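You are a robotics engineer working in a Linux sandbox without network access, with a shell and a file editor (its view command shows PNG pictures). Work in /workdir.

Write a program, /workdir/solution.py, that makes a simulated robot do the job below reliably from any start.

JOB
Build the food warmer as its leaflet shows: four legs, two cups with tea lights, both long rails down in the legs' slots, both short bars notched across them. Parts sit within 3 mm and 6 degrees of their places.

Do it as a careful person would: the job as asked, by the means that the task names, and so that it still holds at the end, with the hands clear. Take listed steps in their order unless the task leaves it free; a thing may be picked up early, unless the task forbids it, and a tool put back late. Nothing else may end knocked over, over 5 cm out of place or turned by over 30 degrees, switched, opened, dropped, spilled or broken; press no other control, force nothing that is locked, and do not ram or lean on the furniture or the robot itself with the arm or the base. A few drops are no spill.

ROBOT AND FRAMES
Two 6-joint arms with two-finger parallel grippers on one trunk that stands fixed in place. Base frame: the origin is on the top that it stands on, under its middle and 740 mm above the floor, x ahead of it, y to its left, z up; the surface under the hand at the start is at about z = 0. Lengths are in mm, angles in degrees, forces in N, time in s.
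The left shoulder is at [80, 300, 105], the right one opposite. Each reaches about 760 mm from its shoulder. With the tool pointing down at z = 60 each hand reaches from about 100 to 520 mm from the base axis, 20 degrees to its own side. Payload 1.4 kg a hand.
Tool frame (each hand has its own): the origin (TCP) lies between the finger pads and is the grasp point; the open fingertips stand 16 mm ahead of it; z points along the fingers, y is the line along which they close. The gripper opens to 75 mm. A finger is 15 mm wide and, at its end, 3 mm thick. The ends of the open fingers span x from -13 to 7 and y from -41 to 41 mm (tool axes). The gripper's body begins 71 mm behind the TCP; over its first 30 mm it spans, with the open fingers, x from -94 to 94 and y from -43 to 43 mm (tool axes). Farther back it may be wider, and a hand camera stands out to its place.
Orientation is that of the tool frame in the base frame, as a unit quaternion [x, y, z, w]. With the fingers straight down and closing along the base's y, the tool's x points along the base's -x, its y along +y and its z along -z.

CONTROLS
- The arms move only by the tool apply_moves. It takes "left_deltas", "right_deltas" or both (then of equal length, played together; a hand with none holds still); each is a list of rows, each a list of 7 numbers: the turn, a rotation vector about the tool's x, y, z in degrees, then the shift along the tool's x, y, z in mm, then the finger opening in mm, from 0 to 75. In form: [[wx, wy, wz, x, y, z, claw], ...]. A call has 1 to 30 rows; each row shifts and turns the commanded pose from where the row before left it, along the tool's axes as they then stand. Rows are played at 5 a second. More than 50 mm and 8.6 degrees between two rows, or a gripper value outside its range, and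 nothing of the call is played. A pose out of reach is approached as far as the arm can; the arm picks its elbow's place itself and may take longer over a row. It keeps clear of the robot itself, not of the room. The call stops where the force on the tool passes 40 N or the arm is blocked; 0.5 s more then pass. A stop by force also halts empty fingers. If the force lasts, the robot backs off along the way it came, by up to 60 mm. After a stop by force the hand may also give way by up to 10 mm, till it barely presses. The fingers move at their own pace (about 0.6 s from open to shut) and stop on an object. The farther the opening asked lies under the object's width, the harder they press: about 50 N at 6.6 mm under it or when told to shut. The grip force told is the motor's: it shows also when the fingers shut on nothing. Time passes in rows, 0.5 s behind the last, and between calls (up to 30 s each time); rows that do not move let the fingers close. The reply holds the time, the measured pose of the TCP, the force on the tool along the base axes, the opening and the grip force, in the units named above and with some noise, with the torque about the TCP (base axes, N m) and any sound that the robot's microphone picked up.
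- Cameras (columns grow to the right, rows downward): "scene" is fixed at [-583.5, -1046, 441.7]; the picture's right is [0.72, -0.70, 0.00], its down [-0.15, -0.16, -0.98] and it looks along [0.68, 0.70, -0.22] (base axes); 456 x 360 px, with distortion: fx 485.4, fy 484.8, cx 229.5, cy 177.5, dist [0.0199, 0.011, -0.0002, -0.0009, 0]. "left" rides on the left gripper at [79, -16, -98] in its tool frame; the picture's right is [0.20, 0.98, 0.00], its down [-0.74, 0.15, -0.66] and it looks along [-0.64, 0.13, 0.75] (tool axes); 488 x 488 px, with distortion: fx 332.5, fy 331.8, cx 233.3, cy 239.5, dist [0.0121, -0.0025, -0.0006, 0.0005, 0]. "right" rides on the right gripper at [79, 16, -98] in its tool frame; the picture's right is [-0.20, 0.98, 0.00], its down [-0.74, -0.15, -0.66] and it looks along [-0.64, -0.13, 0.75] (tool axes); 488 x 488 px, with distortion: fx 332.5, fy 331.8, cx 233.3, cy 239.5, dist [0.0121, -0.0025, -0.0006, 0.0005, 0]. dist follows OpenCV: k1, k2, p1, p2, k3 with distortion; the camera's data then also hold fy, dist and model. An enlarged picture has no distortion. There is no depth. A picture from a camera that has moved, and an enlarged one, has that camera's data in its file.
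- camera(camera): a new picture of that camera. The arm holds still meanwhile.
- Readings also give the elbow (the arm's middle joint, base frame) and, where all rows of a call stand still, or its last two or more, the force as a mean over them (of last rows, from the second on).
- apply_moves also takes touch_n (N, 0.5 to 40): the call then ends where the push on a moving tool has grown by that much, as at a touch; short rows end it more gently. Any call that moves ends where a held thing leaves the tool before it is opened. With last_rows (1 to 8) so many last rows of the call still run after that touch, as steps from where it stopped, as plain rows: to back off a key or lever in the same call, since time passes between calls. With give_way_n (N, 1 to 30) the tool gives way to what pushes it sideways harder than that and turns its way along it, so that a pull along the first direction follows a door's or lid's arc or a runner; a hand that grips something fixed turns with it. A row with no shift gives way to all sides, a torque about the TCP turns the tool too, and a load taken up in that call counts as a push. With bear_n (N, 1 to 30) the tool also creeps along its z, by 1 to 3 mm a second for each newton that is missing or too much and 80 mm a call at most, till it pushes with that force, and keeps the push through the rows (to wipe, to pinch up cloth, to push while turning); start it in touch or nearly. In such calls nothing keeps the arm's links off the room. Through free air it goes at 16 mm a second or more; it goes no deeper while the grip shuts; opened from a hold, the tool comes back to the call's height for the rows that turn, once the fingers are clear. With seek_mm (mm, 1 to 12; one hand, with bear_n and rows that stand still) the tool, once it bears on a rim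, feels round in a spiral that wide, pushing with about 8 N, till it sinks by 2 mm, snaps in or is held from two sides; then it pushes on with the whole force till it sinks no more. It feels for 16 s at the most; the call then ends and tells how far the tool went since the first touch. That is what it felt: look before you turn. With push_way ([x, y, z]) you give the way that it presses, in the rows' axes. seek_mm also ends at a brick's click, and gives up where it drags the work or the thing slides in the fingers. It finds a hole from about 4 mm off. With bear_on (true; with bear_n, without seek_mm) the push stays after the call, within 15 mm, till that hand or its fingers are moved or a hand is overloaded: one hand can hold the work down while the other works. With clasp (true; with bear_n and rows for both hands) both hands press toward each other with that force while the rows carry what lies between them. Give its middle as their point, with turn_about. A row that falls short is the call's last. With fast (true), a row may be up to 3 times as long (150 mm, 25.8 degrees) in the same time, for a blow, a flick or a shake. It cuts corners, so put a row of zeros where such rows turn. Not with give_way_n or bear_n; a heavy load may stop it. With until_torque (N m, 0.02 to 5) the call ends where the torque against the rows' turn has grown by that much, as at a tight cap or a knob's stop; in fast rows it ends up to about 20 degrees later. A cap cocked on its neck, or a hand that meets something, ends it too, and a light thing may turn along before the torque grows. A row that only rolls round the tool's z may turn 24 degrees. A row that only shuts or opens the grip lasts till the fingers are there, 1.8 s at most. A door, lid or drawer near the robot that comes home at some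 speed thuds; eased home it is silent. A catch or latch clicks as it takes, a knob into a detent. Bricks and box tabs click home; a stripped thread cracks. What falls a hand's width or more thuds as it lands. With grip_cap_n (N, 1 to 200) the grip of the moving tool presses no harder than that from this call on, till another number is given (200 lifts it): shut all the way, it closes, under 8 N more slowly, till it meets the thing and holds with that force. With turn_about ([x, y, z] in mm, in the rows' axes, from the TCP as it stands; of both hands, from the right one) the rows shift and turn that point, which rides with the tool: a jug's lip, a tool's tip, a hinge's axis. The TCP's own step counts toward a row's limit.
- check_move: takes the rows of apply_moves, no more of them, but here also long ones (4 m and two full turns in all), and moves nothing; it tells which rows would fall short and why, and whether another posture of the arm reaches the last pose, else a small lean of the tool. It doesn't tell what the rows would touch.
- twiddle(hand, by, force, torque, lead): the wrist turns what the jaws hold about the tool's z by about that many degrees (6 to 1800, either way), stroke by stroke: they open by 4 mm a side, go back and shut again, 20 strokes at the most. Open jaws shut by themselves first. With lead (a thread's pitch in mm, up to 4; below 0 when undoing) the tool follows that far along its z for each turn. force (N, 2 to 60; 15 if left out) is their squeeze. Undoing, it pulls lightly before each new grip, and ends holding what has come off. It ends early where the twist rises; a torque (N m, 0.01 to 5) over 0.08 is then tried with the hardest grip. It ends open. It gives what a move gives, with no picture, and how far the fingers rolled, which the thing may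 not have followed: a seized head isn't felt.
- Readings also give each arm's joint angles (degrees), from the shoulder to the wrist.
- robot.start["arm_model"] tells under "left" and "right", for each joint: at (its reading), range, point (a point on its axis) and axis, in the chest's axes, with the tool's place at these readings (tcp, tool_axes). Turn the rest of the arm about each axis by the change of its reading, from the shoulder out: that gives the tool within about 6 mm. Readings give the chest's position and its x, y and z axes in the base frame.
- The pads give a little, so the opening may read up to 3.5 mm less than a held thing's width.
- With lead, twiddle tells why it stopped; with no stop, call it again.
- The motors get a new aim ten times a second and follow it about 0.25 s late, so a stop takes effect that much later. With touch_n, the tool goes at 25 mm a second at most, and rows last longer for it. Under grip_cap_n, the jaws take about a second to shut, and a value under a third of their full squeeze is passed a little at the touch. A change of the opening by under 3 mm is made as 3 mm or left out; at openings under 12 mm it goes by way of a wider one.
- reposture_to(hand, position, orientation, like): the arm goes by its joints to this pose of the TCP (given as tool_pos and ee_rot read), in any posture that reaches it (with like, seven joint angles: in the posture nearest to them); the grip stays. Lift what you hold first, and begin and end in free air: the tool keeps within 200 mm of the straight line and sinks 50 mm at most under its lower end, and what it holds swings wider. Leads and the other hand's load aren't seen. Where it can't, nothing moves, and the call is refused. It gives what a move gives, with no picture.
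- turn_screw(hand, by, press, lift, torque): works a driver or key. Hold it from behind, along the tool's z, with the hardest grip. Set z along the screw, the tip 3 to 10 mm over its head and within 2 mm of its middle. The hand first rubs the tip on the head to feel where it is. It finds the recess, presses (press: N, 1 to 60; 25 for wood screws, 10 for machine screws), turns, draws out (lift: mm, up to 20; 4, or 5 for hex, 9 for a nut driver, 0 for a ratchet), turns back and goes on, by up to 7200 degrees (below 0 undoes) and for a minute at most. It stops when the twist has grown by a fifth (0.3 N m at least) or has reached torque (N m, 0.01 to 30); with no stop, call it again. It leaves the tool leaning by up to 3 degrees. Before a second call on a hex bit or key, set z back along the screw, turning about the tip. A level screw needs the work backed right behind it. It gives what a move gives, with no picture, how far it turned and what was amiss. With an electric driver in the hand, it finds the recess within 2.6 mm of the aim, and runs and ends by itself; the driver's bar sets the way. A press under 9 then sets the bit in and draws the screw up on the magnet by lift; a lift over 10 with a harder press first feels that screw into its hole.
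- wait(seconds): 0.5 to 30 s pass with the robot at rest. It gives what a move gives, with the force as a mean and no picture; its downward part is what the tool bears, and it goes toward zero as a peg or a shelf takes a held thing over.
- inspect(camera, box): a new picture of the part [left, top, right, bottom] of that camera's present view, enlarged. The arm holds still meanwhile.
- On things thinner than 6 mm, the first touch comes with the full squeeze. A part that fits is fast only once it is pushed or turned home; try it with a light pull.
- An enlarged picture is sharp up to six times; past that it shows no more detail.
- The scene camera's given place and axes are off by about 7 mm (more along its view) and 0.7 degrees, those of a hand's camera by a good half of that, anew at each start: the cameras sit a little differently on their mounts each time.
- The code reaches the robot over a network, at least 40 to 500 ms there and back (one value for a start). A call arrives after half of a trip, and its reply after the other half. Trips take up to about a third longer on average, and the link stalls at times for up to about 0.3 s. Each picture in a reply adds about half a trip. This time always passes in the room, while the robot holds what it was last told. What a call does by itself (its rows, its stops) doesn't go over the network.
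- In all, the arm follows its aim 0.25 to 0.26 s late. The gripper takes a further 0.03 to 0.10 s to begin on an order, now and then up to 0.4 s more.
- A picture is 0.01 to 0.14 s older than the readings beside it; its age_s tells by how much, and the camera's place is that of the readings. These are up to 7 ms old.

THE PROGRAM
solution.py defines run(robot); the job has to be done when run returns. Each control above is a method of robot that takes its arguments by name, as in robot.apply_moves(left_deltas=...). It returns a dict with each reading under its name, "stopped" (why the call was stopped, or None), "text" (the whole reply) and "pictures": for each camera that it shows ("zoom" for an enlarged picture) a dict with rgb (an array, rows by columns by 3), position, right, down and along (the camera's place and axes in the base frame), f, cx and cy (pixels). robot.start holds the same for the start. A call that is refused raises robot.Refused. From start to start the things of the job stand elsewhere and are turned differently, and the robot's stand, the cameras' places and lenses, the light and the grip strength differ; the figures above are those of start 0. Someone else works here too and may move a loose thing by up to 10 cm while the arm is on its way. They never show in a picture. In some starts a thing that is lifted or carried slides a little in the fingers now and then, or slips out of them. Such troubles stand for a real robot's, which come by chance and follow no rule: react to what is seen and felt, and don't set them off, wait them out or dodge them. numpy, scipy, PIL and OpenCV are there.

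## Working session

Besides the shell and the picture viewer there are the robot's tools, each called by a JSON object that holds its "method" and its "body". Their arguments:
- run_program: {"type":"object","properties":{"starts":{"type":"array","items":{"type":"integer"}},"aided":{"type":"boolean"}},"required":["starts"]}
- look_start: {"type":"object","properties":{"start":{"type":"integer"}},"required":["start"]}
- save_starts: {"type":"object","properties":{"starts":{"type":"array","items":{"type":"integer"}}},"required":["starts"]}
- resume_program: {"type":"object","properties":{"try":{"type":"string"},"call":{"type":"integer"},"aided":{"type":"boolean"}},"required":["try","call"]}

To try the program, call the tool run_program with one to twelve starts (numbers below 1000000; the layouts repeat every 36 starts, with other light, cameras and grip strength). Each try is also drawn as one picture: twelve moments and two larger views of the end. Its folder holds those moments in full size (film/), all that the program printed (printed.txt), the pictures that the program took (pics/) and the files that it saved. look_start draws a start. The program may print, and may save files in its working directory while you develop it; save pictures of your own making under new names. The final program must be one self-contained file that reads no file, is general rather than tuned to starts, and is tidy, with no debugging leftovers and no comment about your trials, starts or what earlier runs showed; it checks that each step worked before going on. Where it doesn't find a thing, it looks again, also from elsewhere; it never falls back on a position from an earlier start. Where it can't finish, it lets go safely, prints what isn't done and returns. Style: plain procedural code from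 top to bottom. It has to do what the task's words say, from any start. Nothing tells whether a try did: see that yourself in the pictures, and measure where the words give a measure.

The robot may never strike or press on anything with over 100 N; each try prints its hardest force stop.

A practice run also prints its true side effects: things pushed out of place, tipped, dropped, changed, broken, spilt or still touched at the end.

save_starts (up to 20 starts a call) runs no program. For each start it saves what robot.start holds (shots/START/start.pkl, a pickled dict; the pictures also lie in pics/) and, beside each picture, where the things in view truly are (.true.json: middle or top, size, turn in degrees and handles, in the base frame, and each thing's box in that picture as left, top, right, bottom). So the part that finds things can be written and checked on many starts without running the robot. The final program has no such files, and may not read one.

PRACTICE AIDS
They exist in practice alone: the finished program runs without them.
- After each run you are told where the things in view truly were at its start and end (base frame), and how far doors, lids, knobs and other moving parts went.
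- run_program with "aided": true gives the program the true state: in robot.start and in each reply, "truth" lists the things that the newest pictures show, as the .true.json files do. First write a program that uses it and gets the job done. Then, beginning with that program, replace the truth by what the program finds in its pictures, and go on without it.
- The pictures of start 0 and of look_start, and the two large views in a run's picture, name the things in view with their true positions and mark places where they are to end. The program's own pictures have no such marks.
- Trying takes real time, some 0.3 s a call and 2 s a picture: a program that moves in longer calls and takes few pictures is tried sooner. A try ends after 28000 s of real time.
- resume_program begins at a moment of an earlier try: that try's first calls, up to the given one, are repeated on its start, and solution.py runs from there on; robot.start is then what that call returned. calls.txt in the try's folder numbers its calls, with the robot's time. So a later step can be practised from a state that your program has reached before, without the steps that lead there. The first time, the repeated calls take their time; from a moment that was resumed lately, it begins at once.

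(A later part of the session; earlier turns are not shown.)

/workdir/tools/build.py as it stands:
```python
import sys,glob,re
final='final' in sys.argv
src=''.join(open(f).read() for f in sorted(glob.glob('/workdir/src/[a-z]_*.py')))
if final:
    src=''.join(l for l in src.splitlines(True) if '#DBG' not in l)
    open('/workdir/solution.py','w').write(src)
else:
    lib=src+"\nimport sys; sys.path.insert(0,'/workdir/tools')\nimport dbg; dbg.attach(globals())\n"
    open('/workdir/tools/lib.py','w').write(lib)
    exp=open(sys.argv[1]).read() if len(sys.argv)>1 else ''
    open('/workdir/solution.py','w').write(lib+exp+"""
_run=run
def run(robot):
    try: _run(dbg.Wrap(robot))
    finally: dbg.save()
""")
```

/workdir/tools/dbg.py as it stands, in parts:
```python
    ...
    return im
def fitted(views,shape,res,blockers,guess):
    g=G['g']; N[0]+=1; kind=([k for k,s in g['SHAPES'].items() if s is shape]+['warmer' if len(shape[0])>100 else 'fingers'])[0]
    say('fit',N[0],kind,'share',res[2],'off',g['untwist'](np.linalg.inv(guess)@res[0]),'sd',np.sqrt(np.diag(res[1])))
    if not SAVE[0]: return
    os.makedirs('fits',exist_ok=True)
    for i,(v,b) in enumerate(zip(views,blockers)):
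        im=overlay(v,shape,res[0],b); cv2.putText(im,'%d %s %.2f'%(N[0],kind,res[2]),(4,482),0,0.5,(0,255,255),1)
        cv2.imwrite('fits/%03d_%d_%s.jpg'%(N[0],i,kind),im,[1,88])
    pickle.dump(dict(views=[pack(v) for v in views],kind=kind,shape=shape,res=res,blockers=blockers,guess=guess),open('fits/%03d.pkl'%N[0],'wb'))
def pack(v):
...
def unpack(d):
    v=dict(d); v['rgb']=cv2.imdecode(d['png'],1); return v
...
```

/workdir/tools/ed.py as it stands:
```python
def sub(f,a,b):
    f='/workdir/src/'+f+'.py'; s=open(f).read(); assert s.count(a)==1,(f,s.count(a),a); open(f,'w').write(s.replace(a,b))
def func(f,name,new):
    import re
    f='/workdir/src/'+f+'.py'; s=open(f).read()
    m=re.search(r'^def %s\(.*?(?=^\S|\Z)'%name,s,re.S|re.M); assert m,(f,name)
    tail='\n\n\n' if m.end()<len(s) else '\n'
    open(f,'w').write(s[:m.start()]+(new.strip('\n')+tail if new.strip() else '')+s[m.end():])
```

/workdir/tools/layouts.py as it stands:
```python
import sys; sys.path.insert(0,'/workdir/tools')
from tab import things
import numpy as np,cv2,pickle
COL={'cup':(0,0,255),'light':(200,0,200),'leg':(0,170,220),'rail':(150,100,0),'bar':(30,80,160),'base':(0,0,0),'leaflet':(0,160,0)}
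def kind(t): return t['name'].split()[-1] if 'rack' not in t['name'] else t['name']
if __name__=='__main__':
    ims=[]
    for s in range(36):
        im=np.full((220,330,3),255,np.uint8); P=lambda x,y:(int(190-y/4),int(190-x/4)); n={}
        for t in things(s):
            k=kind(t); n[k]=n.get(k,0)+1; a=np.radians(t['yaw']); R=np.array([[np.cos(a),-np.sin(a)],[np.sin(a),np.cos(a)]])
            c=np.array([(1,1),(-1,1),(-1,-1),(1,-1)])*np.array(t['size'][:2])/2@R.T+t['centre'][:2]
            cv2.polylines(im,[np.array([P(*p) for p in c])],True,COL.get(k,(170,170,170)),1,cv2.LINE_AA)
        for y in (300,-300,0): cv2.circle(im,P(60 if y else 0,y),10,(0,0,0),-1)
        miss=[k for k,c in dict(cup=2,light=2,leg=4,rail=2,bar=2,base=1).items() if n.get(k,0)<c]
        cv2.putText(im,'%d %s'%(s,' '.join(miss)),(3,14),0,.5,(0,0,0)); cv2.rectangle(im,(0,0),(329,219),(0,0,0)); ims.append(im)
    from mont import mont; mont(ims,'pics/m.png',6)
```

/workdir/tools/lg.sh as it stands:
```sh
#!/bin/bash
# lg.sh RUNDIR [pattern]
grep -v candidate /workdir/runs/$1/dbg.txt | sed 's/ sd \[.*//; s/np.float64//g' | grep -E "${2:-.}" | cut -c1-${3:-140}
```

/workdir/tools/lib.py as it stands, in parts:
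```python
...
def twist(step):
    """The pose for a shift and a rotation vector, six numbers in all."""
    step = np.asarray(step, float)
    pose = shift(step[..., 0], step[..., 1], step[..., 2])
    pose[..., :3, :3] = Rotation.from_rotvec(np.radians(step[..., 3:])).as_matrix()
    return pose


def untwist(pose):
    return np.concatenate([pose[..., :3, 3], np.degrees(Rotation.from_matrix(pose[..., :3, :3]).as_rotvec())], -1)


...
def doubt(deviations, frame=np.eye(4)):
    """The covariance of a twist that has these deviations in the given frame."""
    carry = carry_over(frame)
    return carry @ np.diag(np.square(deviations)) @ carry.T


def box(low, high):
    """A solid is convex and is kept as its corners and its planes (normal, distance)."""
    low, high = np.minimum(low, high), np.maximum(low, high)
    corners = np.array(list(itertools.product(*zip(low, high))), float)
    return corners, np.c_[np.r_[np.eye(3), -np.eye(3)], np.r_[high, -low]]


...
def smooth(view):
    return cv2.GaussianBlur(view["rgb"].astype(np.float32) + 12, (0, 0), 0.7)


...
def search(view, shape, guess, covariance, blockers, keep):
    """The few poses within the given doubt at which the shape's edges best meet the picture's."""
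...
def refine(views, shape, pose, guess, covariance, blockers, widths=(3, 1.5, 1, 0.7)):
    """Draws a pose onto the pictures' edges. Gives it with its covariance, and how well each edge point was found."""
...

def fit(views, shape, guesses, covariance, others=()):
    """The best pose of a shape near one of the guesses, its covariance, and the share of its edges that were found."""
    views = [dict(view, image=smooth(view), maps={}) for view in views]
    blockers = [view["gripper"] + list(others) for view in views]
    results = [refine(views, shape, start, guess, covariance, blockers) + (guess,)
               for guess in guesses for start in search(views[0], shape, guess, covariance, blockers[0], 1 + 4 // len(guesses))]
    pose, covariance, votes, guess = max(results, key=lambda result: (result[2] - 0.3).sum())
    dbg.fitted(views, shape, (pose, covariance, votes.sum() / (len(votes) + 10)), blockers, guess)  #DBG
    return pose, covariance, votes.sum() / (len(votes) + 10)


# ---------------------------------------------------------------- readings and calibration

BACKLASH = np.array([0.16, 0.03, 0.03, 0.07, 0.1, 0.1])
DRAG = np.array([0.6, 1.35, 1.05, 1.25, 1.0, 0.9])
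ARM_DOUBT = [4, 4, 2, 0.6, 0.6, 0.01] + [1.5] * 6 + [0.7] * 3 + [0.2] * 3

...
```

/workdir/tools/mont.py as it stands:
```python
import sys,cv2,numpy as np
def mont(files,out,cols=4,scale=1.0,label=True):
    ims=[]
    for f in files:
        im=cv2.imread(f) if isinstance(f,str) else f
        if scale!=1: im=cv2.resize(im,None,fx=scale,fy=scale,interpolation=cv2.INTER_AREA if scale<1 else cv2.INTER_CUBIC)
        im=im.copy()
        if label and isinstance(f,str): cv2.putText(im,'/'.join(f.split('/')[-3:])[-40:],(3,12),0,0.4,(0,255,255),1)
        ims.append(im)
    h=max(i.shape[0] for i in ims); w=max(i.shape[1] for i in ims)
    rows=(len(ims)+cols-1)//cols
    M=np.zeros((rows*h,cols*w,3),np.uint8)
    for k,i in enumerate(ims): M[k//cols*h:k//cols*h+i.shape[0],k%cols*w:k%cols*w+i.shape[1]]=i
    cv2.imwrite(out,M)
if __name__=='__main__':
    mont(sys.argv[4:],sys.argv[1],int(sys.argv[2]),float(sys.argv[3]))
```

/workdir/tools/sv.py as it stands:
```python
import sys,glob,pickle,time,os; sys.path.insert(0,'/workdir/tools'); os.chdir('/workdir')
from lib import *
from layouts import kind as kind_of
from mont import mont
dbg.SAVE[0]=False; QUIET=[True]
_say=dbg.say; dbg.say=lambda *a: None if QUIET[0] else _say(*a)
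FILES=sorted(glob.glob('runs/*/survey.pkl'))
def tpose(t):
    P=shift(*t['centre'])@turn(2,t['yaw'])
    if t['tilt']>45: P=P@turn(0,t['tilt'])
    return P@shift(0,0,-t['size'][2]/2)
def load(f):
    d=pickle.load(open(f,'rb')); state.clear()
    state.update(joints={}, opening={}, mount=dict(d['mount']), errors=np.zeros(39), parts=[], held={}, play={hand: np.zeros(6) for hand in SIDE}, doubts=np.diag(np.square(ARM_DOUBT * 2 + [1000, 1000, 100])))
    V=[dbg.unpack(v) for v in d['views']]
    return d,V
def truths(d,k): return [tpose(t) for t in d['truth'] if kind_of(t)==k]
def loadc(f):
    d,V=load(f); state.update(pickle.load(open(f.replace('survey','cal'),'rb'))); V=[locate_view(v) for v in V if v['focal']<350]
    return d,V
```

View /workdir/pics/m.png

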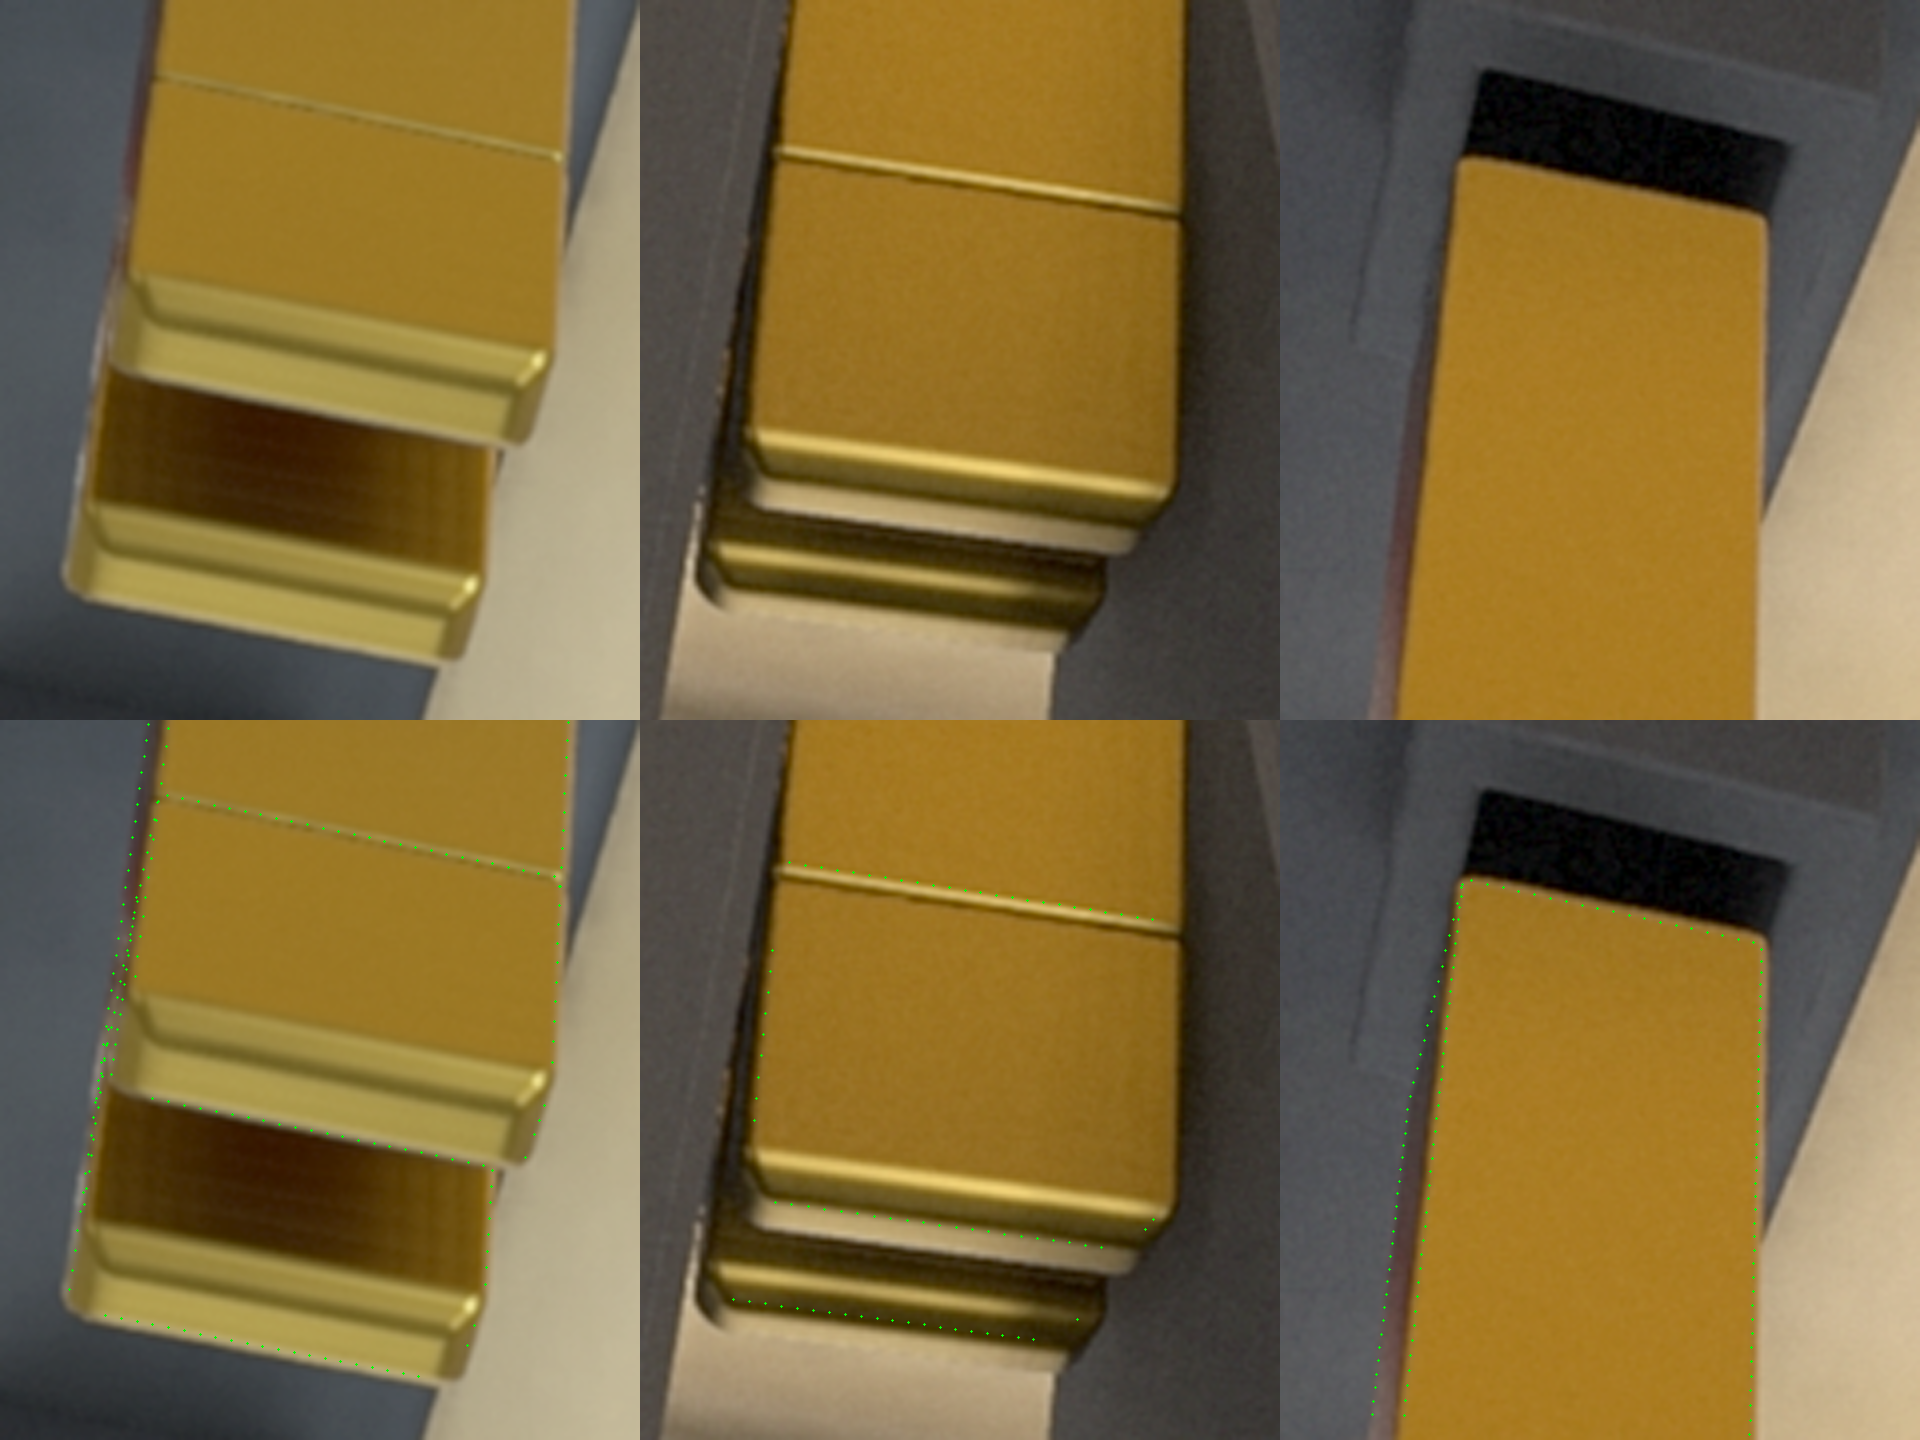

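```bash
cd /workdir && tools/lg.sh 021_start0 | grep -B3 "base is no" | grep fit; tools/lg.sh 021_start7 | awk -F'[][ ]+' '($2>=440 && $2<=485)'; tools/lg.sh 021_start10 | awk -F'[][ ]+' '($2>=852 && $2<=940)' | grep -v travel
```

```text
[188  268s] fit 148 cup share 0.89 off [ 1.96 -0.   -0.27 -0.13 -0.24  0.  ]
[188  268s] fit 149 warmer share 0.34 off [-0.2  -0.01 -0.65  0.02 -0.69 -0.24]
[188  269s] fit 150 warmer share 0.34 off [-0.19  0.02 -0.65 -0.05 -0.81 -0.27]
[372  500s] fit 217 leg share 0.80 off [-1.37 -0.18  0.58 -0.11  0.73 -0.25]
[372  500s] fit 218 warmer share 0.34 off [-2.42 -2.71  0.55  0.21  0.37 -0.15]
[372  500s] fit 219 warmer share 0.34 off [-3.5  -2.58  2.61 -0.03  0.79 -0.54]
[767  916s] fit 338 rail share 0.72 off [ 4.41  0.39 -2.23  0.95 -2.08 -0.06]
[767  916s] fit 339 warmer share 0.34 off [-2.73 -1.52 -0.04 -0.21  0.21  0.74]
[767  916s] fit 340 warmer share 0.31 off [-0.97 -1.82 -1.89 -0.37 -0.14  0.54]
[927 1088s] fit 384 bar share 0.76 off [2.51 0.52 2.06 0.18 0.6  0.32]
[927 1089s] fit 385 warmer share 0.35 off [-3.24 -2.52 -1.54  0.29  0.65 -0.21]
[927 1089s] fit 386 warmer share 0.35 off [-3.33 -2.42 -1.65  0.32  0.69 -0.21]
[440  629s] fit 225 leg share 0.77 off [-0.22 -0.25  0.06 -1.05  0.06  0.34]
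[440  629s] fit 226 warmer share 0.75 off [-0.5  -1.42  1.16 -0.21  0.1  -0.05]
[440  629s] CHECK leg 0.77 [ 0.2   1.44 -1.64  1.18 -0.07  0.33]
[440  629s] CK 440 placed 6 held []
[440  629s] jobs leg [('left', 4, (2.1)), ('left', 5, (2.4))]
[440  629s] travel left gap 30 0 1 0 [-13.56  12.74  -4.4   70.27  -8.14  53.91]
[442  632s] fit 227 leg share 0.62 off [ 0.51  4.91  1.63  1.11 -0.3  -2.88]
[443  633s] fit 228 leg share 0.68 off [-0.53 -0.42  1.77  0.71  0.54  0.38]
[443  633s] sight 0.68 leg(401,217) e[-9.  4.  1.] y1 t2
[445  635s] fit 229 leg share 0.66 off [ 0.22  0.12 -0.09 -0.1   0.11 -0.58]
[446  636s] fit 230 leg share 0.65 off [ 0.47 -0.53  0.27 -0.23 -0.23  0.45]
[446  636s] sight 0.65 leg(401,217) e[-9.  4.  1.] y1 t2
[446  636s] settle 0 [ 0.22 -0.17 -0.46  0.11  0.05 -0.03]
[447  638s] settle 0 [ 0.2   0.1   0.67 -0.09  0.04 -0.19]
[448  639s] gripped leg 17.80 57.10
[449  642s] CK 449 placed 6 held [('left', 'leg')]
[449  642s] travel left gap 30 7 1 6 [-59.45  33.69 -31.84  78.04  11.02 -55.13]
[454  651s] fit 231 leg share 0.52 off [ 1.27 -0.85 -2.34  0.74 -1.09 -0.49]
[454  651s] fit 232 warmer share 0.65 off [-1.14 -0.54  0.59 -0.    0.12 -0.14]
[460  660s] TROUBLE something is in the way of the left hand
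[460  660s] CK 460 placed 6 held [('left', 'leg')]
[460  660s] travel left gap 30 1 1 1 [-59.22  36.07 -36.27  81.44  10.97 -55.35]
[465  666s] fit 233 leg share 0.33 off [-4.88 -5.12  4.36 -5.48  4.91  0.5 ]
[465  666s] fit 234 leg share 0.53 off [ -5.32 -12.05   1.52 -14.37   5.75   1.02]
[465  666s] fit 235 warmer share 0.65 off [ 0.29 -0.13  1.19 -0.11  0.05  0.27]
[476  680s] settle 10 [ 0.7  -0.2   0.07 -0.13  0.14 -0.64]
[478  681s] fit 236 leg share 0.38 off [-0.23 -6.94  0.33 -4.98  0.72 -0.53]
[478  682s] fit 237 leg share 0.48 off [  0.15 -18.22   2.15 -19.74   0.17  -1.49]
[478  682s] fit 238 warmer share 0.68 off [-0.39 -0.49  1.19 -0.1  -0.   -0.08]
[478  682s] hover [  4.58 -22.16  -5.23 -12.55   0.13  -0.53]
[483  689s] TROUBLE something is in the way of the left hand
[483  689s] CK 483 placed 6 held [('left', 'leg')]
[483  689s] travel left gap 30 2 1 1 [-72.03  14.36   2.51  46.94  41.63 -61.19]
[852  981s] fit 335 rail share 0.79 off [ 2.58  0.17 -3.55  0.1  -0.67  0.2 ]
[852  981s] fit 336 warmer share 0.64 off [ 0.45 -0.67 -0.15 -0.05  0.06 -0.17]
[852  981s] CHECK rail 0.79 [ 2.47 -0.54 -2.7   0.26 -0.55  0.4 ]
[852  981s] TROUBLE a rail does not sit in its place
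[852  981s] CK 852 placed 8 held []
[852  981s] jobs rail [('left', 8, (1.4)), ('left', 9, (1.6))]
[854  982s] fit 337 rail share 0.81 off [ 2.04 -0.62 -1.15 -0.43 -0.56 -0.02]
[855  983s] fit 338 rail share 0.79 off [ 0.83 -0.01 -0.69 -0.1  -0.36 -0.05]
[855  983s] sight 0.79 rail(365,-19) e[ 8. -0. -4.] y-0 t1
[857  985s] fit 339 rail share 0.80 off [-1.71  1.22  0.17  0.12  0.5   0.05]
[858  986s] fit 340 rail share 0.55 off [-2.2   0.64  1.14  0.39  0.61  0.08]
[858  986s] sight 0.55 rail(362,-17) e[ 5.  2. -2.] y-0 t0
[860  987s] settle 2 [-0.01 -0.02  0.54 -0.2  -0.02  0.05]
[865  990s] settle 4 [-0.22 -0.15 -0.43  0.04 -0.18 -0.17]
[866  991s] gripped rail 5.60 55.80
[867  994s] TROUBLE the left arm did not get through: stopped in row 10 (left hand): the held thing left the tool; the commanded pose is now
[867  994s] CK 867 placed 8 held [('left', 'rail')]
[878 1008s] fit 341 rail share 0.68 off [-15.24   0.19   3.85   0.44  -0.48   1.57]
[878 1008s] fit 342 rail share 0.70 off [-16.51  -1.09   3.08  -0.82  -0.39   1.96]
[878 1008s] fit 343 rail share 0.45 off [-12.61  -0.72   2.11  -0.09  -0.87   1.93]
[878 1008s] fit 344 rail share 0.37 off [-0.77  1.7  -4.32  5.06 -4.16 -0.63]
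[878 1009s] fit 345 rail share 0.61 off [ 0.08  0.09 -0.95 -0.07 -2.07  0.38]
[878 1009s] fit 346 rail share 0.38 off [ 1.73 12.01  1.93  0.42 -0.28 -1.96]
[878 1009s] fit 347 rail share 0.21 off [ 0.5  11.56 -3.17 -2.44 -0.41 -6.02]
[878 1009s] fit 348 rail share 0.09 off [-8.7  -7.06  0.23  0.78 -0.91 -4.8 ]
[878 1009s] fit 349 rail share 0.40 off [-0.12  4.01 -4.75 -0.77 -0.96  2.73]
[878 1009s] fit 350 rail share 0.51 off [ 9.8  12.54 -8.61 -0.28  0.97  2.87]
[878 1009s] fit 351 rail share 0.21 off [ 0.86  3.97  6.8   6.86 -1.69  0.76]
[878 1009s] fit 352 rail share 0.48 off [-1.98 -5.42  0.4   3.98 -0.21 -1.01]
[878 1010s] fit 353 rail share 0.28 off [ 3.64  8.49 -1.6  -0.93 -0.08 -3.31]
[878 1010s] fit 354 rail share 0.41 off [-4.75 12.12 -2.87 -2.86 -0.08 -0.52]
[878 1010s] PARTS cup(411,31) e[5. 3. 0.] y0 t0 cup(332,46) e[4. 2. 0.] y0 t0 light(410,30) e[5. 3. 0.] y0 t0 light(333,46) e[4. 2. 0.] y0 t
[878 1010s] jobs rail [('left', 8, (2.8)), ('right', 9, (2.9))]
[880 1013s] fit 355 rail share 0.81 off [ 1.17 -6.01 -0.68 -6.38 -0.66  0.24]
[881 1014s] fit 356 rail share 0.79 off [-0.24 -0.26  0.35 -0.48  0.07  0.05]
[881 1014s] sight 0.79 rail(388,-201) e[ 2. -1. -2.] y1 t7
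[883 1016s] fit 357 rail share 0.77 off [ 1.55 -2.67 -0.87 -6.23 -0.34 -0.16]
[884 1017s] fit 358 rail share 0.77 off [ 1.14 -0.03 -0.76 -0.16 -0.43  0.02]
[884 1017s] sight 0.77 rail(388,-204) e[ 2. -4. -3.] y1 t13
[900 1024s] settle 15 [-0.12  0.17 -0.3   1.85  0.24 -0.22]
[902 1026s] settle 1 [ 0.48  0.59  0.32 -0.29  0.05 -0.05]
[903 1027s] gripped rail 9.90 56.00
[906 1029s] TROUBLE the fingers missed a rail
[906 1029s] CK 906 placed 8 held []
[906 1029s] jobs rail [('left', 8, (3.1)), ('left', 9, (3.3))]
[912 1037s] fit 359 rail share 0.80 off [-4.28  0.08  1.87  8.03  1.11  0.04]
[913 1038s] fit 360 rail share 0.80 off [-1.32  0.25  0.16  0.6   0.44  0.06]
[913 1038s] sight 0.80 rail(385,-200) e[-1. -0.  1.] y0 t5
[915 1041s] fit 361 rail share 0.70 off [ 1.05  2.07 -1.    4.76 -0.29 -0.05]
[916 1042s] fit 362 rail share 0.70 off [ 1.24 -0.02  0.89  0.1  -0.44 -0.07]
[916 1042s] sight 0.70 rail(387,-202) e[ 1. -2.  0.] y0 t1
[917 1042s] settle 1 [ 0.21  0.3  -0.73 -0.52 -0.07  0.21]
[923 1046s] settle 5 [ 0.76 -0.04  0.33 -0.08 -0.04 -0.07]
[924 1047s] gripped rail 5.30 55.70
[925 1049s] CK 925 placed 8 held [('left', 'rail')]
[930 1057s] fit 363 rail share 0.42 off [ 4.06  0.44 -1.68 -1.56 -0.43  0.67]
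[930 1058s] fit 364 warmer share 0.47 off [-2.9   3.03 -1.35  0.37  0.6  -0.06]
[930 1058s] fit 365 warmer share 0.47 off [-2.87  3.06 -1.39  0.39  0.61 -0.06]
[936 1065s] TROUBLE something is in the way of the left hand
```

```bash
cd /workdir && cat > tools/gm.py <<'E'
import sys,glob,cv2; sys.path.insert(0,'/workdir/tools')
from mont import mont
ims=[]; d=None
for a in sys.argv[2:]:
    if '_' in a: d=a; continue
    n,_,i=a.partition('.'); ims+=[cv2.imread(f) for f in sorted(glob.glob('/workdir/runs/%s/fits/%03d_%s_*.jpg'%(d,int(n),i or '*')))]
mont(ims,'/workdir/pics/m.png',int(sys.argv[1]))
E
python tools/gm.py 4 021_start0 149 218.1 339.1 385 021_start7 231 234.0 021_start10 363 364.1
```

```text
(no output)
```

View /workdir/pics/m.png

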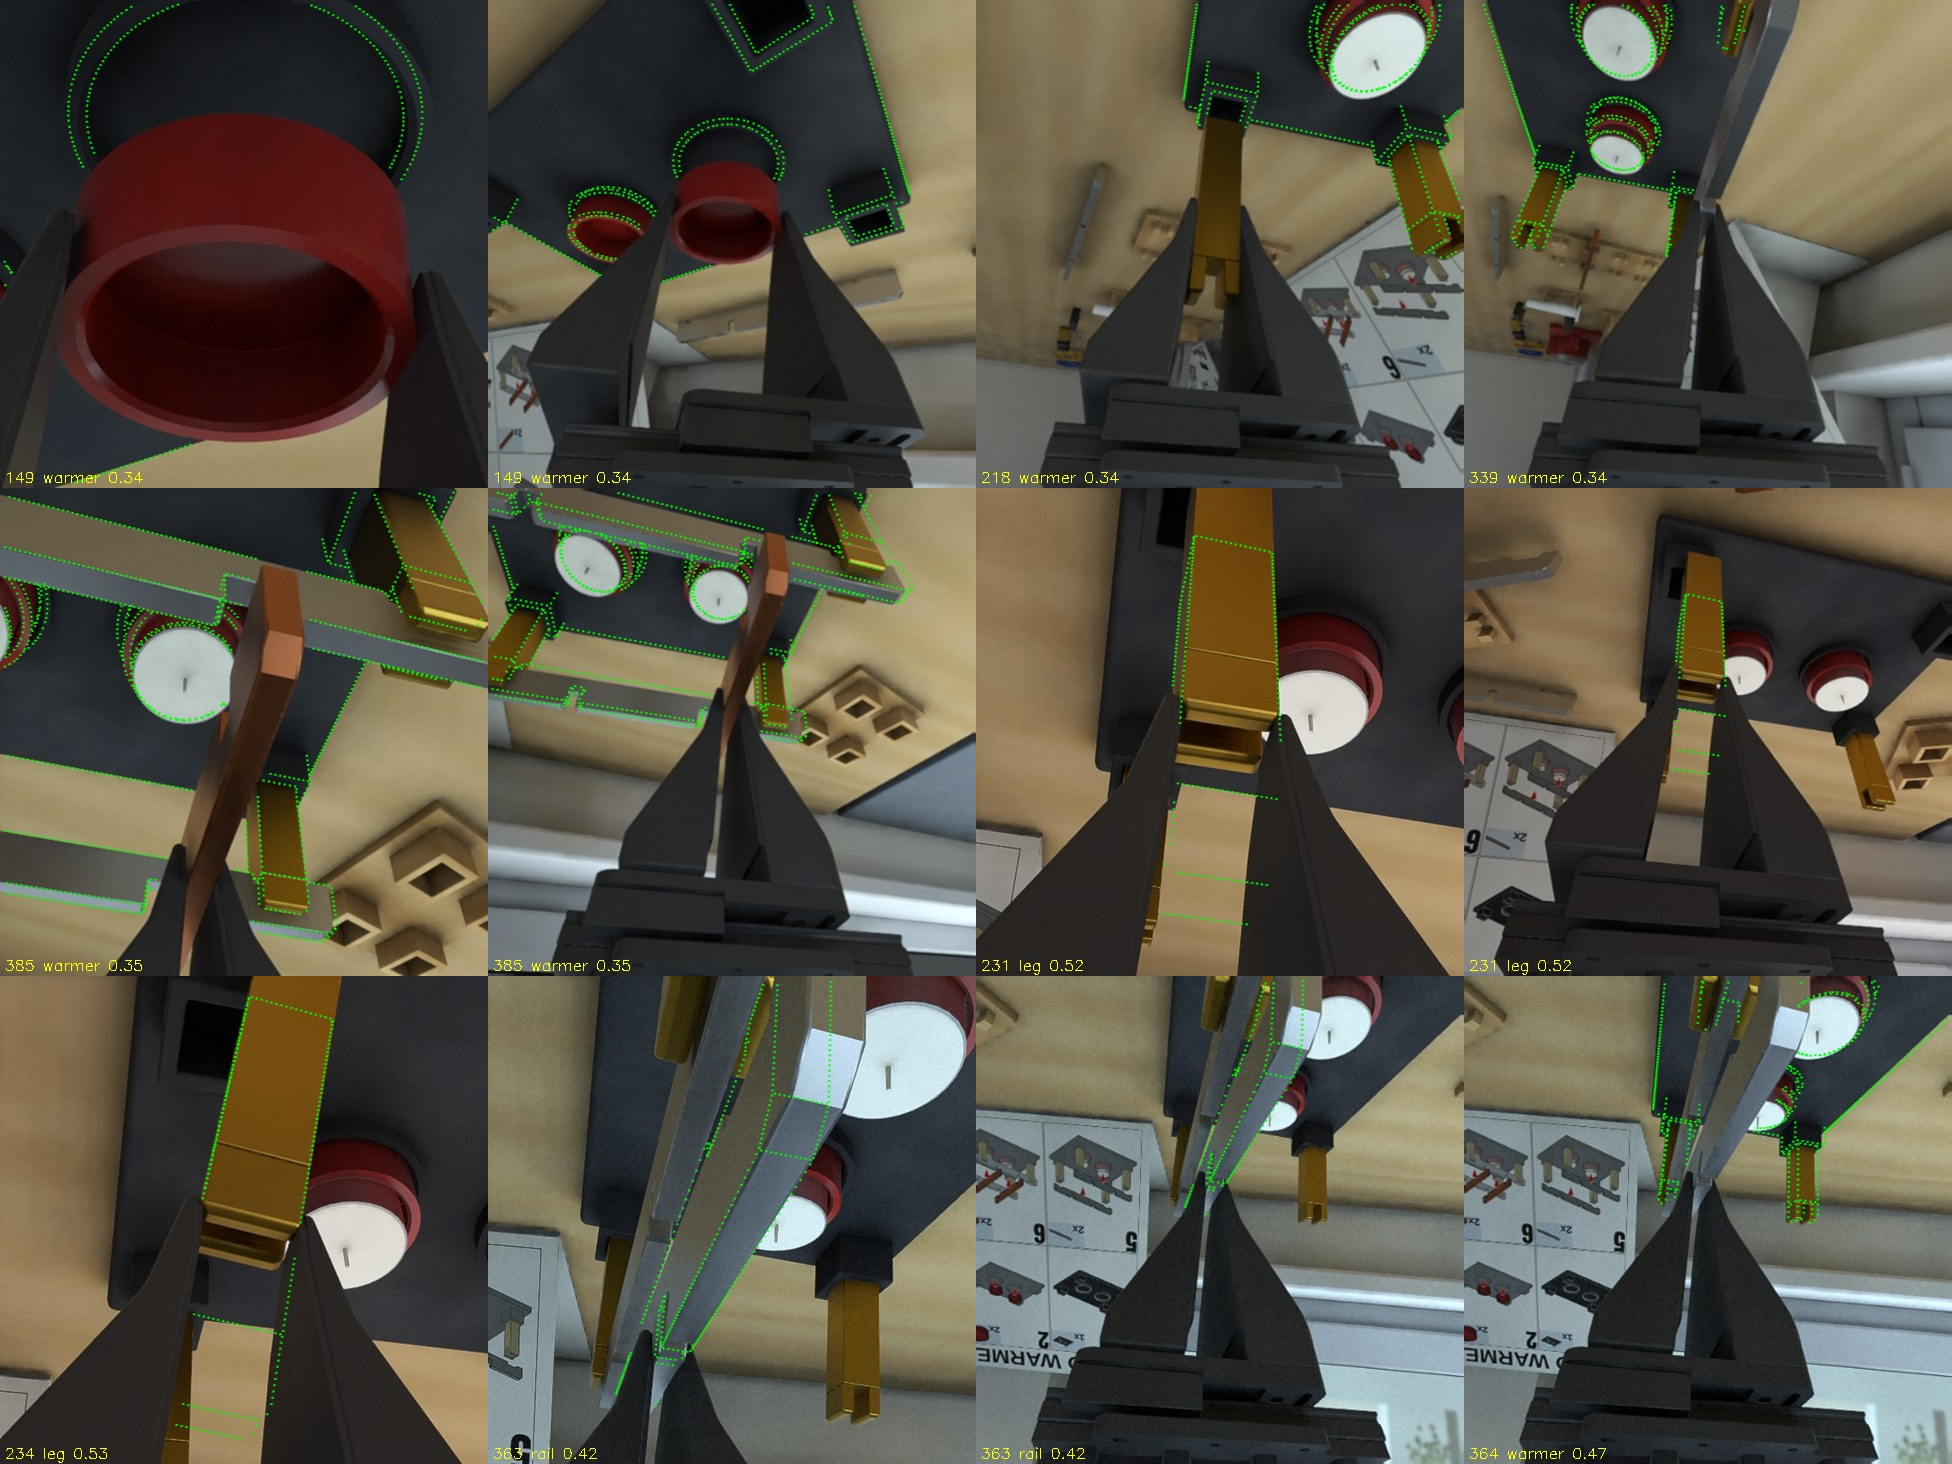

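```bash
cd /workdir && python - <<'E'
import sys; sys.path.insert(0,'/workdir/tools')
from ed import *
func('c_fit','fit','''
def fit(views, shape, guesses, covariance, others=()):
    """The best pose of a shape near one of the guesses, its covariance, and the share of its edges that were found.
    The views are of one scene, the widest first, and each narrows the search for the next."""
    views = [dict(view, image=smooth(view), maps={}) for view in views]
    blockers = [view["gripper"] + list(others) for view in views]
    results = [(guess, covariance / 25, None, guess) for guess in guesses]
    for count, view in enumerate(views):
        results = [refine(views[:count + 1], shape, start, guess, covariance, blockers) + (guess,)
                   for pose, spread, _, guess in results
                   for start in search(view, shape, pose, narrower(25 * spread, 2 * covariance), blockers[count], 1 + 4 // len(results))]
        results = sorted(results, key=lambda result: -(result[2] - 0.3).sum())[:2]
    pose, spread, votes, guess = results[0]
    dbg.fitted(views, shape, (pose, spread, votes.sum() / (len(votes) + 10)), blockers, guess, covariance)  #DBG
    return pose, spread, votes.sum() / (len(votes) + 10)
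''')
sub('a_geometry','''def box(low, high):''','''def narrower(first, second):
    """What is left of two independent doubts."""
    return inv(inv(first + 1e-6 * np.eye(6)) + inv(second + 1e-6 * np.eye(6)))


def box(low, high):''')
E
sed -i 's/def fitted(views,shape,res,blockers,guess):/def fitted(views,shape,res,blockers,guess,cov=None):/; s/blockers=blockers,guess=guess),open/blockers=blockers,guess=guess,cov=cov),open/' tools/dbg.py
python tools/build.py && cat > tools/b1.py <<'E'
from sv import *
import re
def loadfit(d,n):
    f=pickle.load(open(f'runs/{d}/fits/{n:03d}.pkl','rb')); V=[dbg.unpack(v) for v in f['views']]
    f['others']=f['blockers'][0][len(V[0]['gripper']):]; f['V']=sorted(V,key=lambda v:v['focal']); return f
if __name__=='__main__':
  for d in ['021_start0','021_start7','021_start10','021_start3']:
    for l in open(f'runs/{d}/dbg.txt'):
        m=re.search(r'fit (\d+) warmer share (\S+)',l)
        if m and float(m[2])<0.5:
            f=loadfit(d,int(m[1])); t=time.time()
            cov=doubt((3,3,2,.6,.6,.6),inv(f['guess'])@f['V'][0]['tool'])
            P,_,sh=fit(f['V'],f['shape'],[f['guess']],cov,f['others'])
            print(d,m[1],len(f['V']),m[2],'%.2f'%sh,untwist(inv(f['guess']@twist(np.zeros(6)))@P),untwist(inv(f['V'][0]['tool'])@P@inv(f['guess'])@f['V'][0]['tool']),'%.1fs'%(time.time()-t))
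E
python tools/b1.py | head -70
```

```text
021_start0 125 2 0.49 0.49 [-0.24 -1.14  0.4   0.15 -0.39 -0.02] [ 1.1  -0.8  -0.92  0.07 -0.42  0.  ] 0.4s
021_start0 126 2 0.49 0.49 [-0.24 -1.14  0.4   0.15 -0.39 -0.02] [ 1.1  -0.8  -0.92  0.07 -0.42  0.  ] 0.4s
021_start0 130 2 0.48 0.49 [-0.7  -0.41  0.3  -0.24  0.22  0.21] [ 0.41  0.21 -0.29  0.02  0.31 -0.23] 0.3s
021_start0 131 2 0.49 0.49 [-0.7  -0.41  0.3  -0.24  0.22  0.21] [ 0.41  0.21 -0.29  0.02  0.31 -0.23] 0.3s
021_start0 149 2 0.34 0.45 [-0.12 -1.11  1.71 -0.59  0.42 -0.18] [-0.51 -0.45 -2.    0.16  0.71  0.15] 0.4s
021_start0 150 2 0.34 0.45 [-0.12 -1.11  1.71 -0.59  0.42 -0.18] [-0.51 -0.45 -2.    0.16  0.71  0.15] 0.4s
021_start0 153 2 0.48 0.49 [-0.7  -2.8   1.05 -0.82  0.29 -0.23] [ 1.05 -0.88 -1.63  0.41  0.79  0.14] 0.3s
021_start0 154 2 0.35 0.49 [-0.7  -2.8   1.05 -0.82  0.29 -0.23] [ 1.05 -0.88 -1.63  0.41  0.79  0.14] 0.3s
021_start0 176 2 0.48 0.48 [ 0.31 -0.18  0.   -0.24  0.16  0.1 ] [-0.32 -0.36 -0.07  0.03  0.28 -0.11] 0.3s
021_start0 177 2 0.48 0.48 [ 0.31 -0.18  0.   -0.24  0.16  0.1 ] [-0.32 -0.36 -0.07  0.03  0.28 -0.11] 0.3s
021_start0 186 2 0.47 0.37 [-1.17 -1.7  -0.55 -0.23  1.16 -0.12] [ 0.46 -1.53  1.22 -0.34  1.12  0.19] 0.4s
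021_start0 187 2 0.37 0.37 [-1.17 -1.7  -0.55 -0.23  1.16 -0.12] [ 0.46 -1.53  1.22 -0.34  1.12  0.19] 0.4s
021_start0 189 2 0.42 0.40 [-0.49 -1.48  0.86 -0.6   0.98  0.52] [-0.48 -0.74 -0.17 -0.1   1.15 -0.51] 0.4s
021_start0 190 2 0.42 0.40 [-0.49 -1.48  0.86 -0.6   0.98  0.52] [-0.48 -0.74 -0.17 -0.1   1.15 -0.51] 0.4s
021_start0 192 2 0.44 0.49 [ 0.5   1.16  0.61  0.03 -0.16  0.15] [-1.09  0.89 -0.45  0.02 -0.15 -0.16] 0.4s
021_start0 193 2 0.44 0.49 [ 0.5   1.16  0.61  0.03 -0.16  0.15] [-1.09  0.89 -0.45  0.02 -0.15 -0.16] 0.4s
021_start0 195 2 0.44 0.43 [ 0.93  0.21  1.37 -0.47  0.6   0.47] [-2.65  0.07 -0.45 -0.03  0.76 -0.47] 0.5s
021_start0 196 2 0.43 0.43 [ 0.93  0.21  1.37 -0.47  0.6   0.47] [-2.65  0.07 -0.45 -0.03  0.76 -0.47] 0.5s
021_start0 202 2 0.40 0.41 [-1.81 -1.5   2.03 -0.26  0.96  0.25] [ 0.04 -0.69 -0.48  0.1   0.95 -0.37] 0.4s
021_start0 203 2 0.33 0.41 [-1.81 -1.5   2.03 -0.26  0.96  0.25] [ 0.04 -0.69 -0.48  0.1   0.95 -0.37] 0.3s
021_start0 218 2 0.34 0.46 [ 0.39 -2.98  1.46 -0.29  0.36  0.36] [-1.85 -1.84 -0.66  0.16  0.35 -0.44] 0.3s
021_start0 219 2 0.34 0.46 [ 0.39 -2.98  1.46 -0.29  0.36  0.36] [-1.85 -1.84 -0.66  0.16  0.35 -0.44] 0.3s
021_start0 222 2 0.41 0.49 [-1.47 -3.6   1.09 -0.73  0.44  0.82] [-0.6  -0.89 -1.01  0.41  0.44 -1.02] 0.4s
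021_start0 223 2 0.39 0.49 [-1.47 -3.6   1.09 -0.73  0.44  0.82] [-0.6  -0.89 -1.01  0.41  0.44 -1.02] 0.4s
021_start0 254 2 0.48 0.37 [-1.29 -1.8   1.31 -1.45 -0.57  1.27] [ 1.04  3.59  0.79  0.33  1.47 -1.33] 0.4s
021_start0 255 2 0.37 0.37 [-1.29 -1.8   1.31 -1.45 -0.57  1.27] [ 1.04  3.59  0.79  0.33  1.47 -1.33] 0.4s
021_start0 273 2 0.42 0.42 [-2.21 -3.11  0.34 -0.64 -0.35  0.11] [ 1.86  2.81 -0.77  0.32  0.64 -0.16] 0.6s
021_start0 274 2 0.42 0.42 [-2.21 -3.11  0.34 -0.64 -0.35  0.11] [ 1.86  2.81 -0.77  0.32  0.64 -0.16] 0.6s
021_start0 288 2 0.41 0.33 [-1.66 -1.31 -3.99 -0.3   0.96  0.32] [-0.29 -1.19  2.19  0.22  0.96 -0.38] 0.4s
021_start0 289 2 0.43 0.33 [-1.66 -1.31 -3.99 -0.3   0.96  0.32] [-0.29 -1.19  2.19  0.22  0.96 -0.38] 0.4s
021_start0 293 2 0.49 0.49 [ 1.11  1.94  1.93  0.46 -0.21 -0.03] [-0.91  1.2  -0.96 -0.44 -0.2   0.12] 0.3s
021_start0 294 2 0.49 0.49 [ 1.11  1.94  1.93  0.46 -0.21 -0.03] [-0.91  1.2  -0.96 -0.44 -0.2   0.12] 0.3s
021_start0 305 2 0.44 0.37 [-2.39 -1.31 -2.08  0.45  0.98  0.04] [ 0.37 -2.37  0.86 -0.45  0.98  0.05] 0.4s
021_start0 306 2 0.44 0.37 [-2.39 -1.31 -2.08  0.45  0.98  0.04] [ 0.37 -2.37  0.86 -0.45  0.98  0.05] 0.4s
021_start0 320 2 0.37 0.36 [ 2.79 -2.6  -2.45 -0.85  0.64 -0.  ] [-2.14 -0.44  4.69  0.71  0.64 -0.48] 0.6s
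021_start0 321 2 0.33 0.36 [ 2.79 -2.6  -2.45 -0.85  0.64 -0.  ] [-2.14 -0.44  4.69  0.71  0.64 -0.48] 0.7s
021_start0 329 2 0.47 0.46 [ 1.72  0.82 -0.05  0.26 -0.17  0.17] [-1.07  0.24  0.61 -0.31 -0.17  0.01] 0.4s
021_start0 330 2 0.47 0.46 [ 1.72  0.82 -0.05  0.26 -0.17  0.17] [-1.07  0.24  0.61 -0.31 -0.17  0.01] 0.4s
021_start0 339 2 0.34 0.39 [ 0.04  0.01  0.12 -0.05 -0.22 -0.33] [ 0.2   0.34 -0.01  0.16 -0.21  0.3 ] 0.5s
021_start0 340 2 0.31 0.39 [ 0.04  0.01  0.12 -0.05 -0.22 -0.33] [ 0.2   0.34 -0.01  0.16 -0.21  0.3 ] 0.4s
021_start0 344 2 0.49 0.49 [-1.26 -1.23 -0.67  0.   -0.36  0.15] [ 2.53 -1.33  0.13 -0.05 -0.36 -0.14] 0.4s
021_start0 345 2 0.49 0.49 [-1.26 -1.23 -0.67  0.   -0.36  0.15] [ 2.53 -1.33  0.13 -0.05 -0.36 -0.14] 0.4s
021_start0 347 2 0.44 0.44 [ 0.38  0.99 -0.09  0.15 -0.57 -0.08] [ 0.93  0.67 -0.03 -0.12 -0.57  0.12] 0.5s
021_start0 348 2 0.44 0.44 [ 0.38  0.99 -0.09  0.15 -0.57 -0.08] [ 0.93  0.67 -0.03 -0.12 -0.57  0.12] 0.5s
021_start0 357 2 0.49 0.50 [ 1.4   0.94 -0.19  0.38 -0.46  0.03] [-0.23  0.01  0.16 -0.38 -0.46  0.09] 0.4s
021_start0 360 2 0.49 0.50 [ 0.53  1.05  0.28  0.44 -0.43  0.01] [ 0.16  0.14 -0.58 -0.42 -0.42  0.14] 0.4s
021_start0 368 2 0.43 0.38 [ 0.38 -2.86 -1.06 -0.15  0.28  0.29] [ 1.58  2.28  0.85 -0.21 -0.27 -0.27] 0.5s
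021_start0 369 2 0.43 0.38 [ 0.38 -2.86 -1.06 -0.15  0.28  0.29] [ 1.58  2.28  0.85 -0.21 -0.27 -0.27] 0.5s
021_start0 385 2 0.35 0.27 [-0.67 -1.1  -0.1   0.44 -0.3   0.52] [ 2.73  1.35 -0.12  0.18 -0.43 -0.58] 0.8s
021_start0 386 2 0.35 0.27 [-0.67 -1.1  -0.1   0.44 -0.3   0.52] [ 2.73  1.35 -0.12  0.18 -0.43 -0.58] 0.7s
021_start7 122 2 0.46 0.46 [-0.1  -0.21 -0.13 -0.09 -0.21  0.18] [ 0.22 -0.16 -0.1  -0.1  -0.23 -0.15] 0.3s
021_start7 123 2 0.49 0.46 [-0.1  -0.21 -0.13 -0.09 -0.21  0.18] [ 0.22 -0.16 -0.1  -0.1  -0.23 -0.15] 0.3s
021_start7 138 2 0.37 0.61 [ 2.8   2.74  0.41  0.26 -0.32  0.02] [ 3.29 -0.01 -0.99 -0.05  0.41 -0.01] 0.5s
021_start7 139 2 0.36 0.61 [ 2.8   2.74  0.41  0.26 -0.32  0.02] [ 3.29 -0.01 -0.99 -0.05  0.41 -0.01] 0.5s
021_start7 201 2 0.37 0.69 [ 5.91  5.11 -0.51  0.68 -1.2   0.01] [ 3.9   3.38  0.95 -1.19  0.66  0.23] 0.3s
021_start10 119 2 0.41 0.54 [-2.67 -1.16  0.61  0.59  0.43  0.09] [ 0.68 -2.64 -0.83 -0.3   0.67  0.05] 0.5s
021_start10 120 2 0.38 0.54 [-2.67 -1.16  0.61  0.59  0.43  0.09] [ 0.68 -2.64 -0.83 -0.3   0.67  0.05] 0.5s
021_start10 131 2 0.47 0.54 [ 1.11 -0.04 -0.54 -0.19 -0.17 -0.11] [-0.54  0.52  0.8   0.12 -0.24  0.06] 0.4s
021_start10 174 2 0.48 0.48 [-1.66  1.28 -2.02  0.52  1.45 -0.04] [-0.09  0.75  0.86  0.29  1.51 -0.03] 0.5s
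021_start10 186 2 0.49 0.50 [-1.6   0.06  3.33  0.24  0.28 -0.06] [-0.17 -0.42 -2.95 -0.19  0.28  0.16] 0.3s
021_start10 187 2 0.49 0.50 [-1.6   0.06  3.33  0.24  0.28 -0.06] [-0.17 -0.42 -2.95 -0.19  0.28  0.16] 0.3s
021_start10 225 2 0.47 0.47 [ 0.94 -1.37  2.31 -1.    1.33 -0.37] [ 0.3   3.91 -3.33  1.38 -1.    0.03] 0.3s
021_start10 226 2 0.47 0.47 [ 0.94 -1.37  2.31 -1.    1.33 -0.37] [ 0.3   3.91 -3.33  1.38 -1.    0.03] 0.3s
021_start10 252 2 0.47 0.48 [-2.97  3.26  0.81  0.94 -0.19 -0.09] [ 1.04 -3.31 -1.71 -0.17  0.94  0.11] 0.3s
021_start10 253 2 0.48 0.48 [-2.97  3.26  0.81  0.94 -0.19 -0.09] [ 1.04 -3.31 -1.71 -0.17  0.94  0.11] 0.3s
021_start10 271 2 0.45 0.45 [-3.91  0.98 -1.01 -0.34  0.91 -0.09] [ 1.84  1.84 -0.53  0.36  0.91  0.03] 0.5s
021_start10 272 2 0.45 0.45 [-3.91  0.98 -1.01 -0.34  0.91 -0.09] [ 1.84  1.84 -0.53  0.36  0.91  0.03] 0.5s
021_start10 323 2 0.47 0.38 [-1.44  1.23 -0.73 -0.27  0.76  0.98] [-1.35  1.4   0.41  0.06  0.78 -1.  ] 0.4s
021_start10 364 2 0.47 0.46 [-2.82  2.83 -1.39  0.65  0.7   0.21] [ 1.62  1.05  0.83 -0.64  0.7   0.19] 0.9s
021_start10 365 2 0.47 0.46 [-2.82  2.83 -1.39  0.65  0.7   0.21] [ 1.62  1.05  0.83 -0.64  0.7   0.19] 0.9s
```

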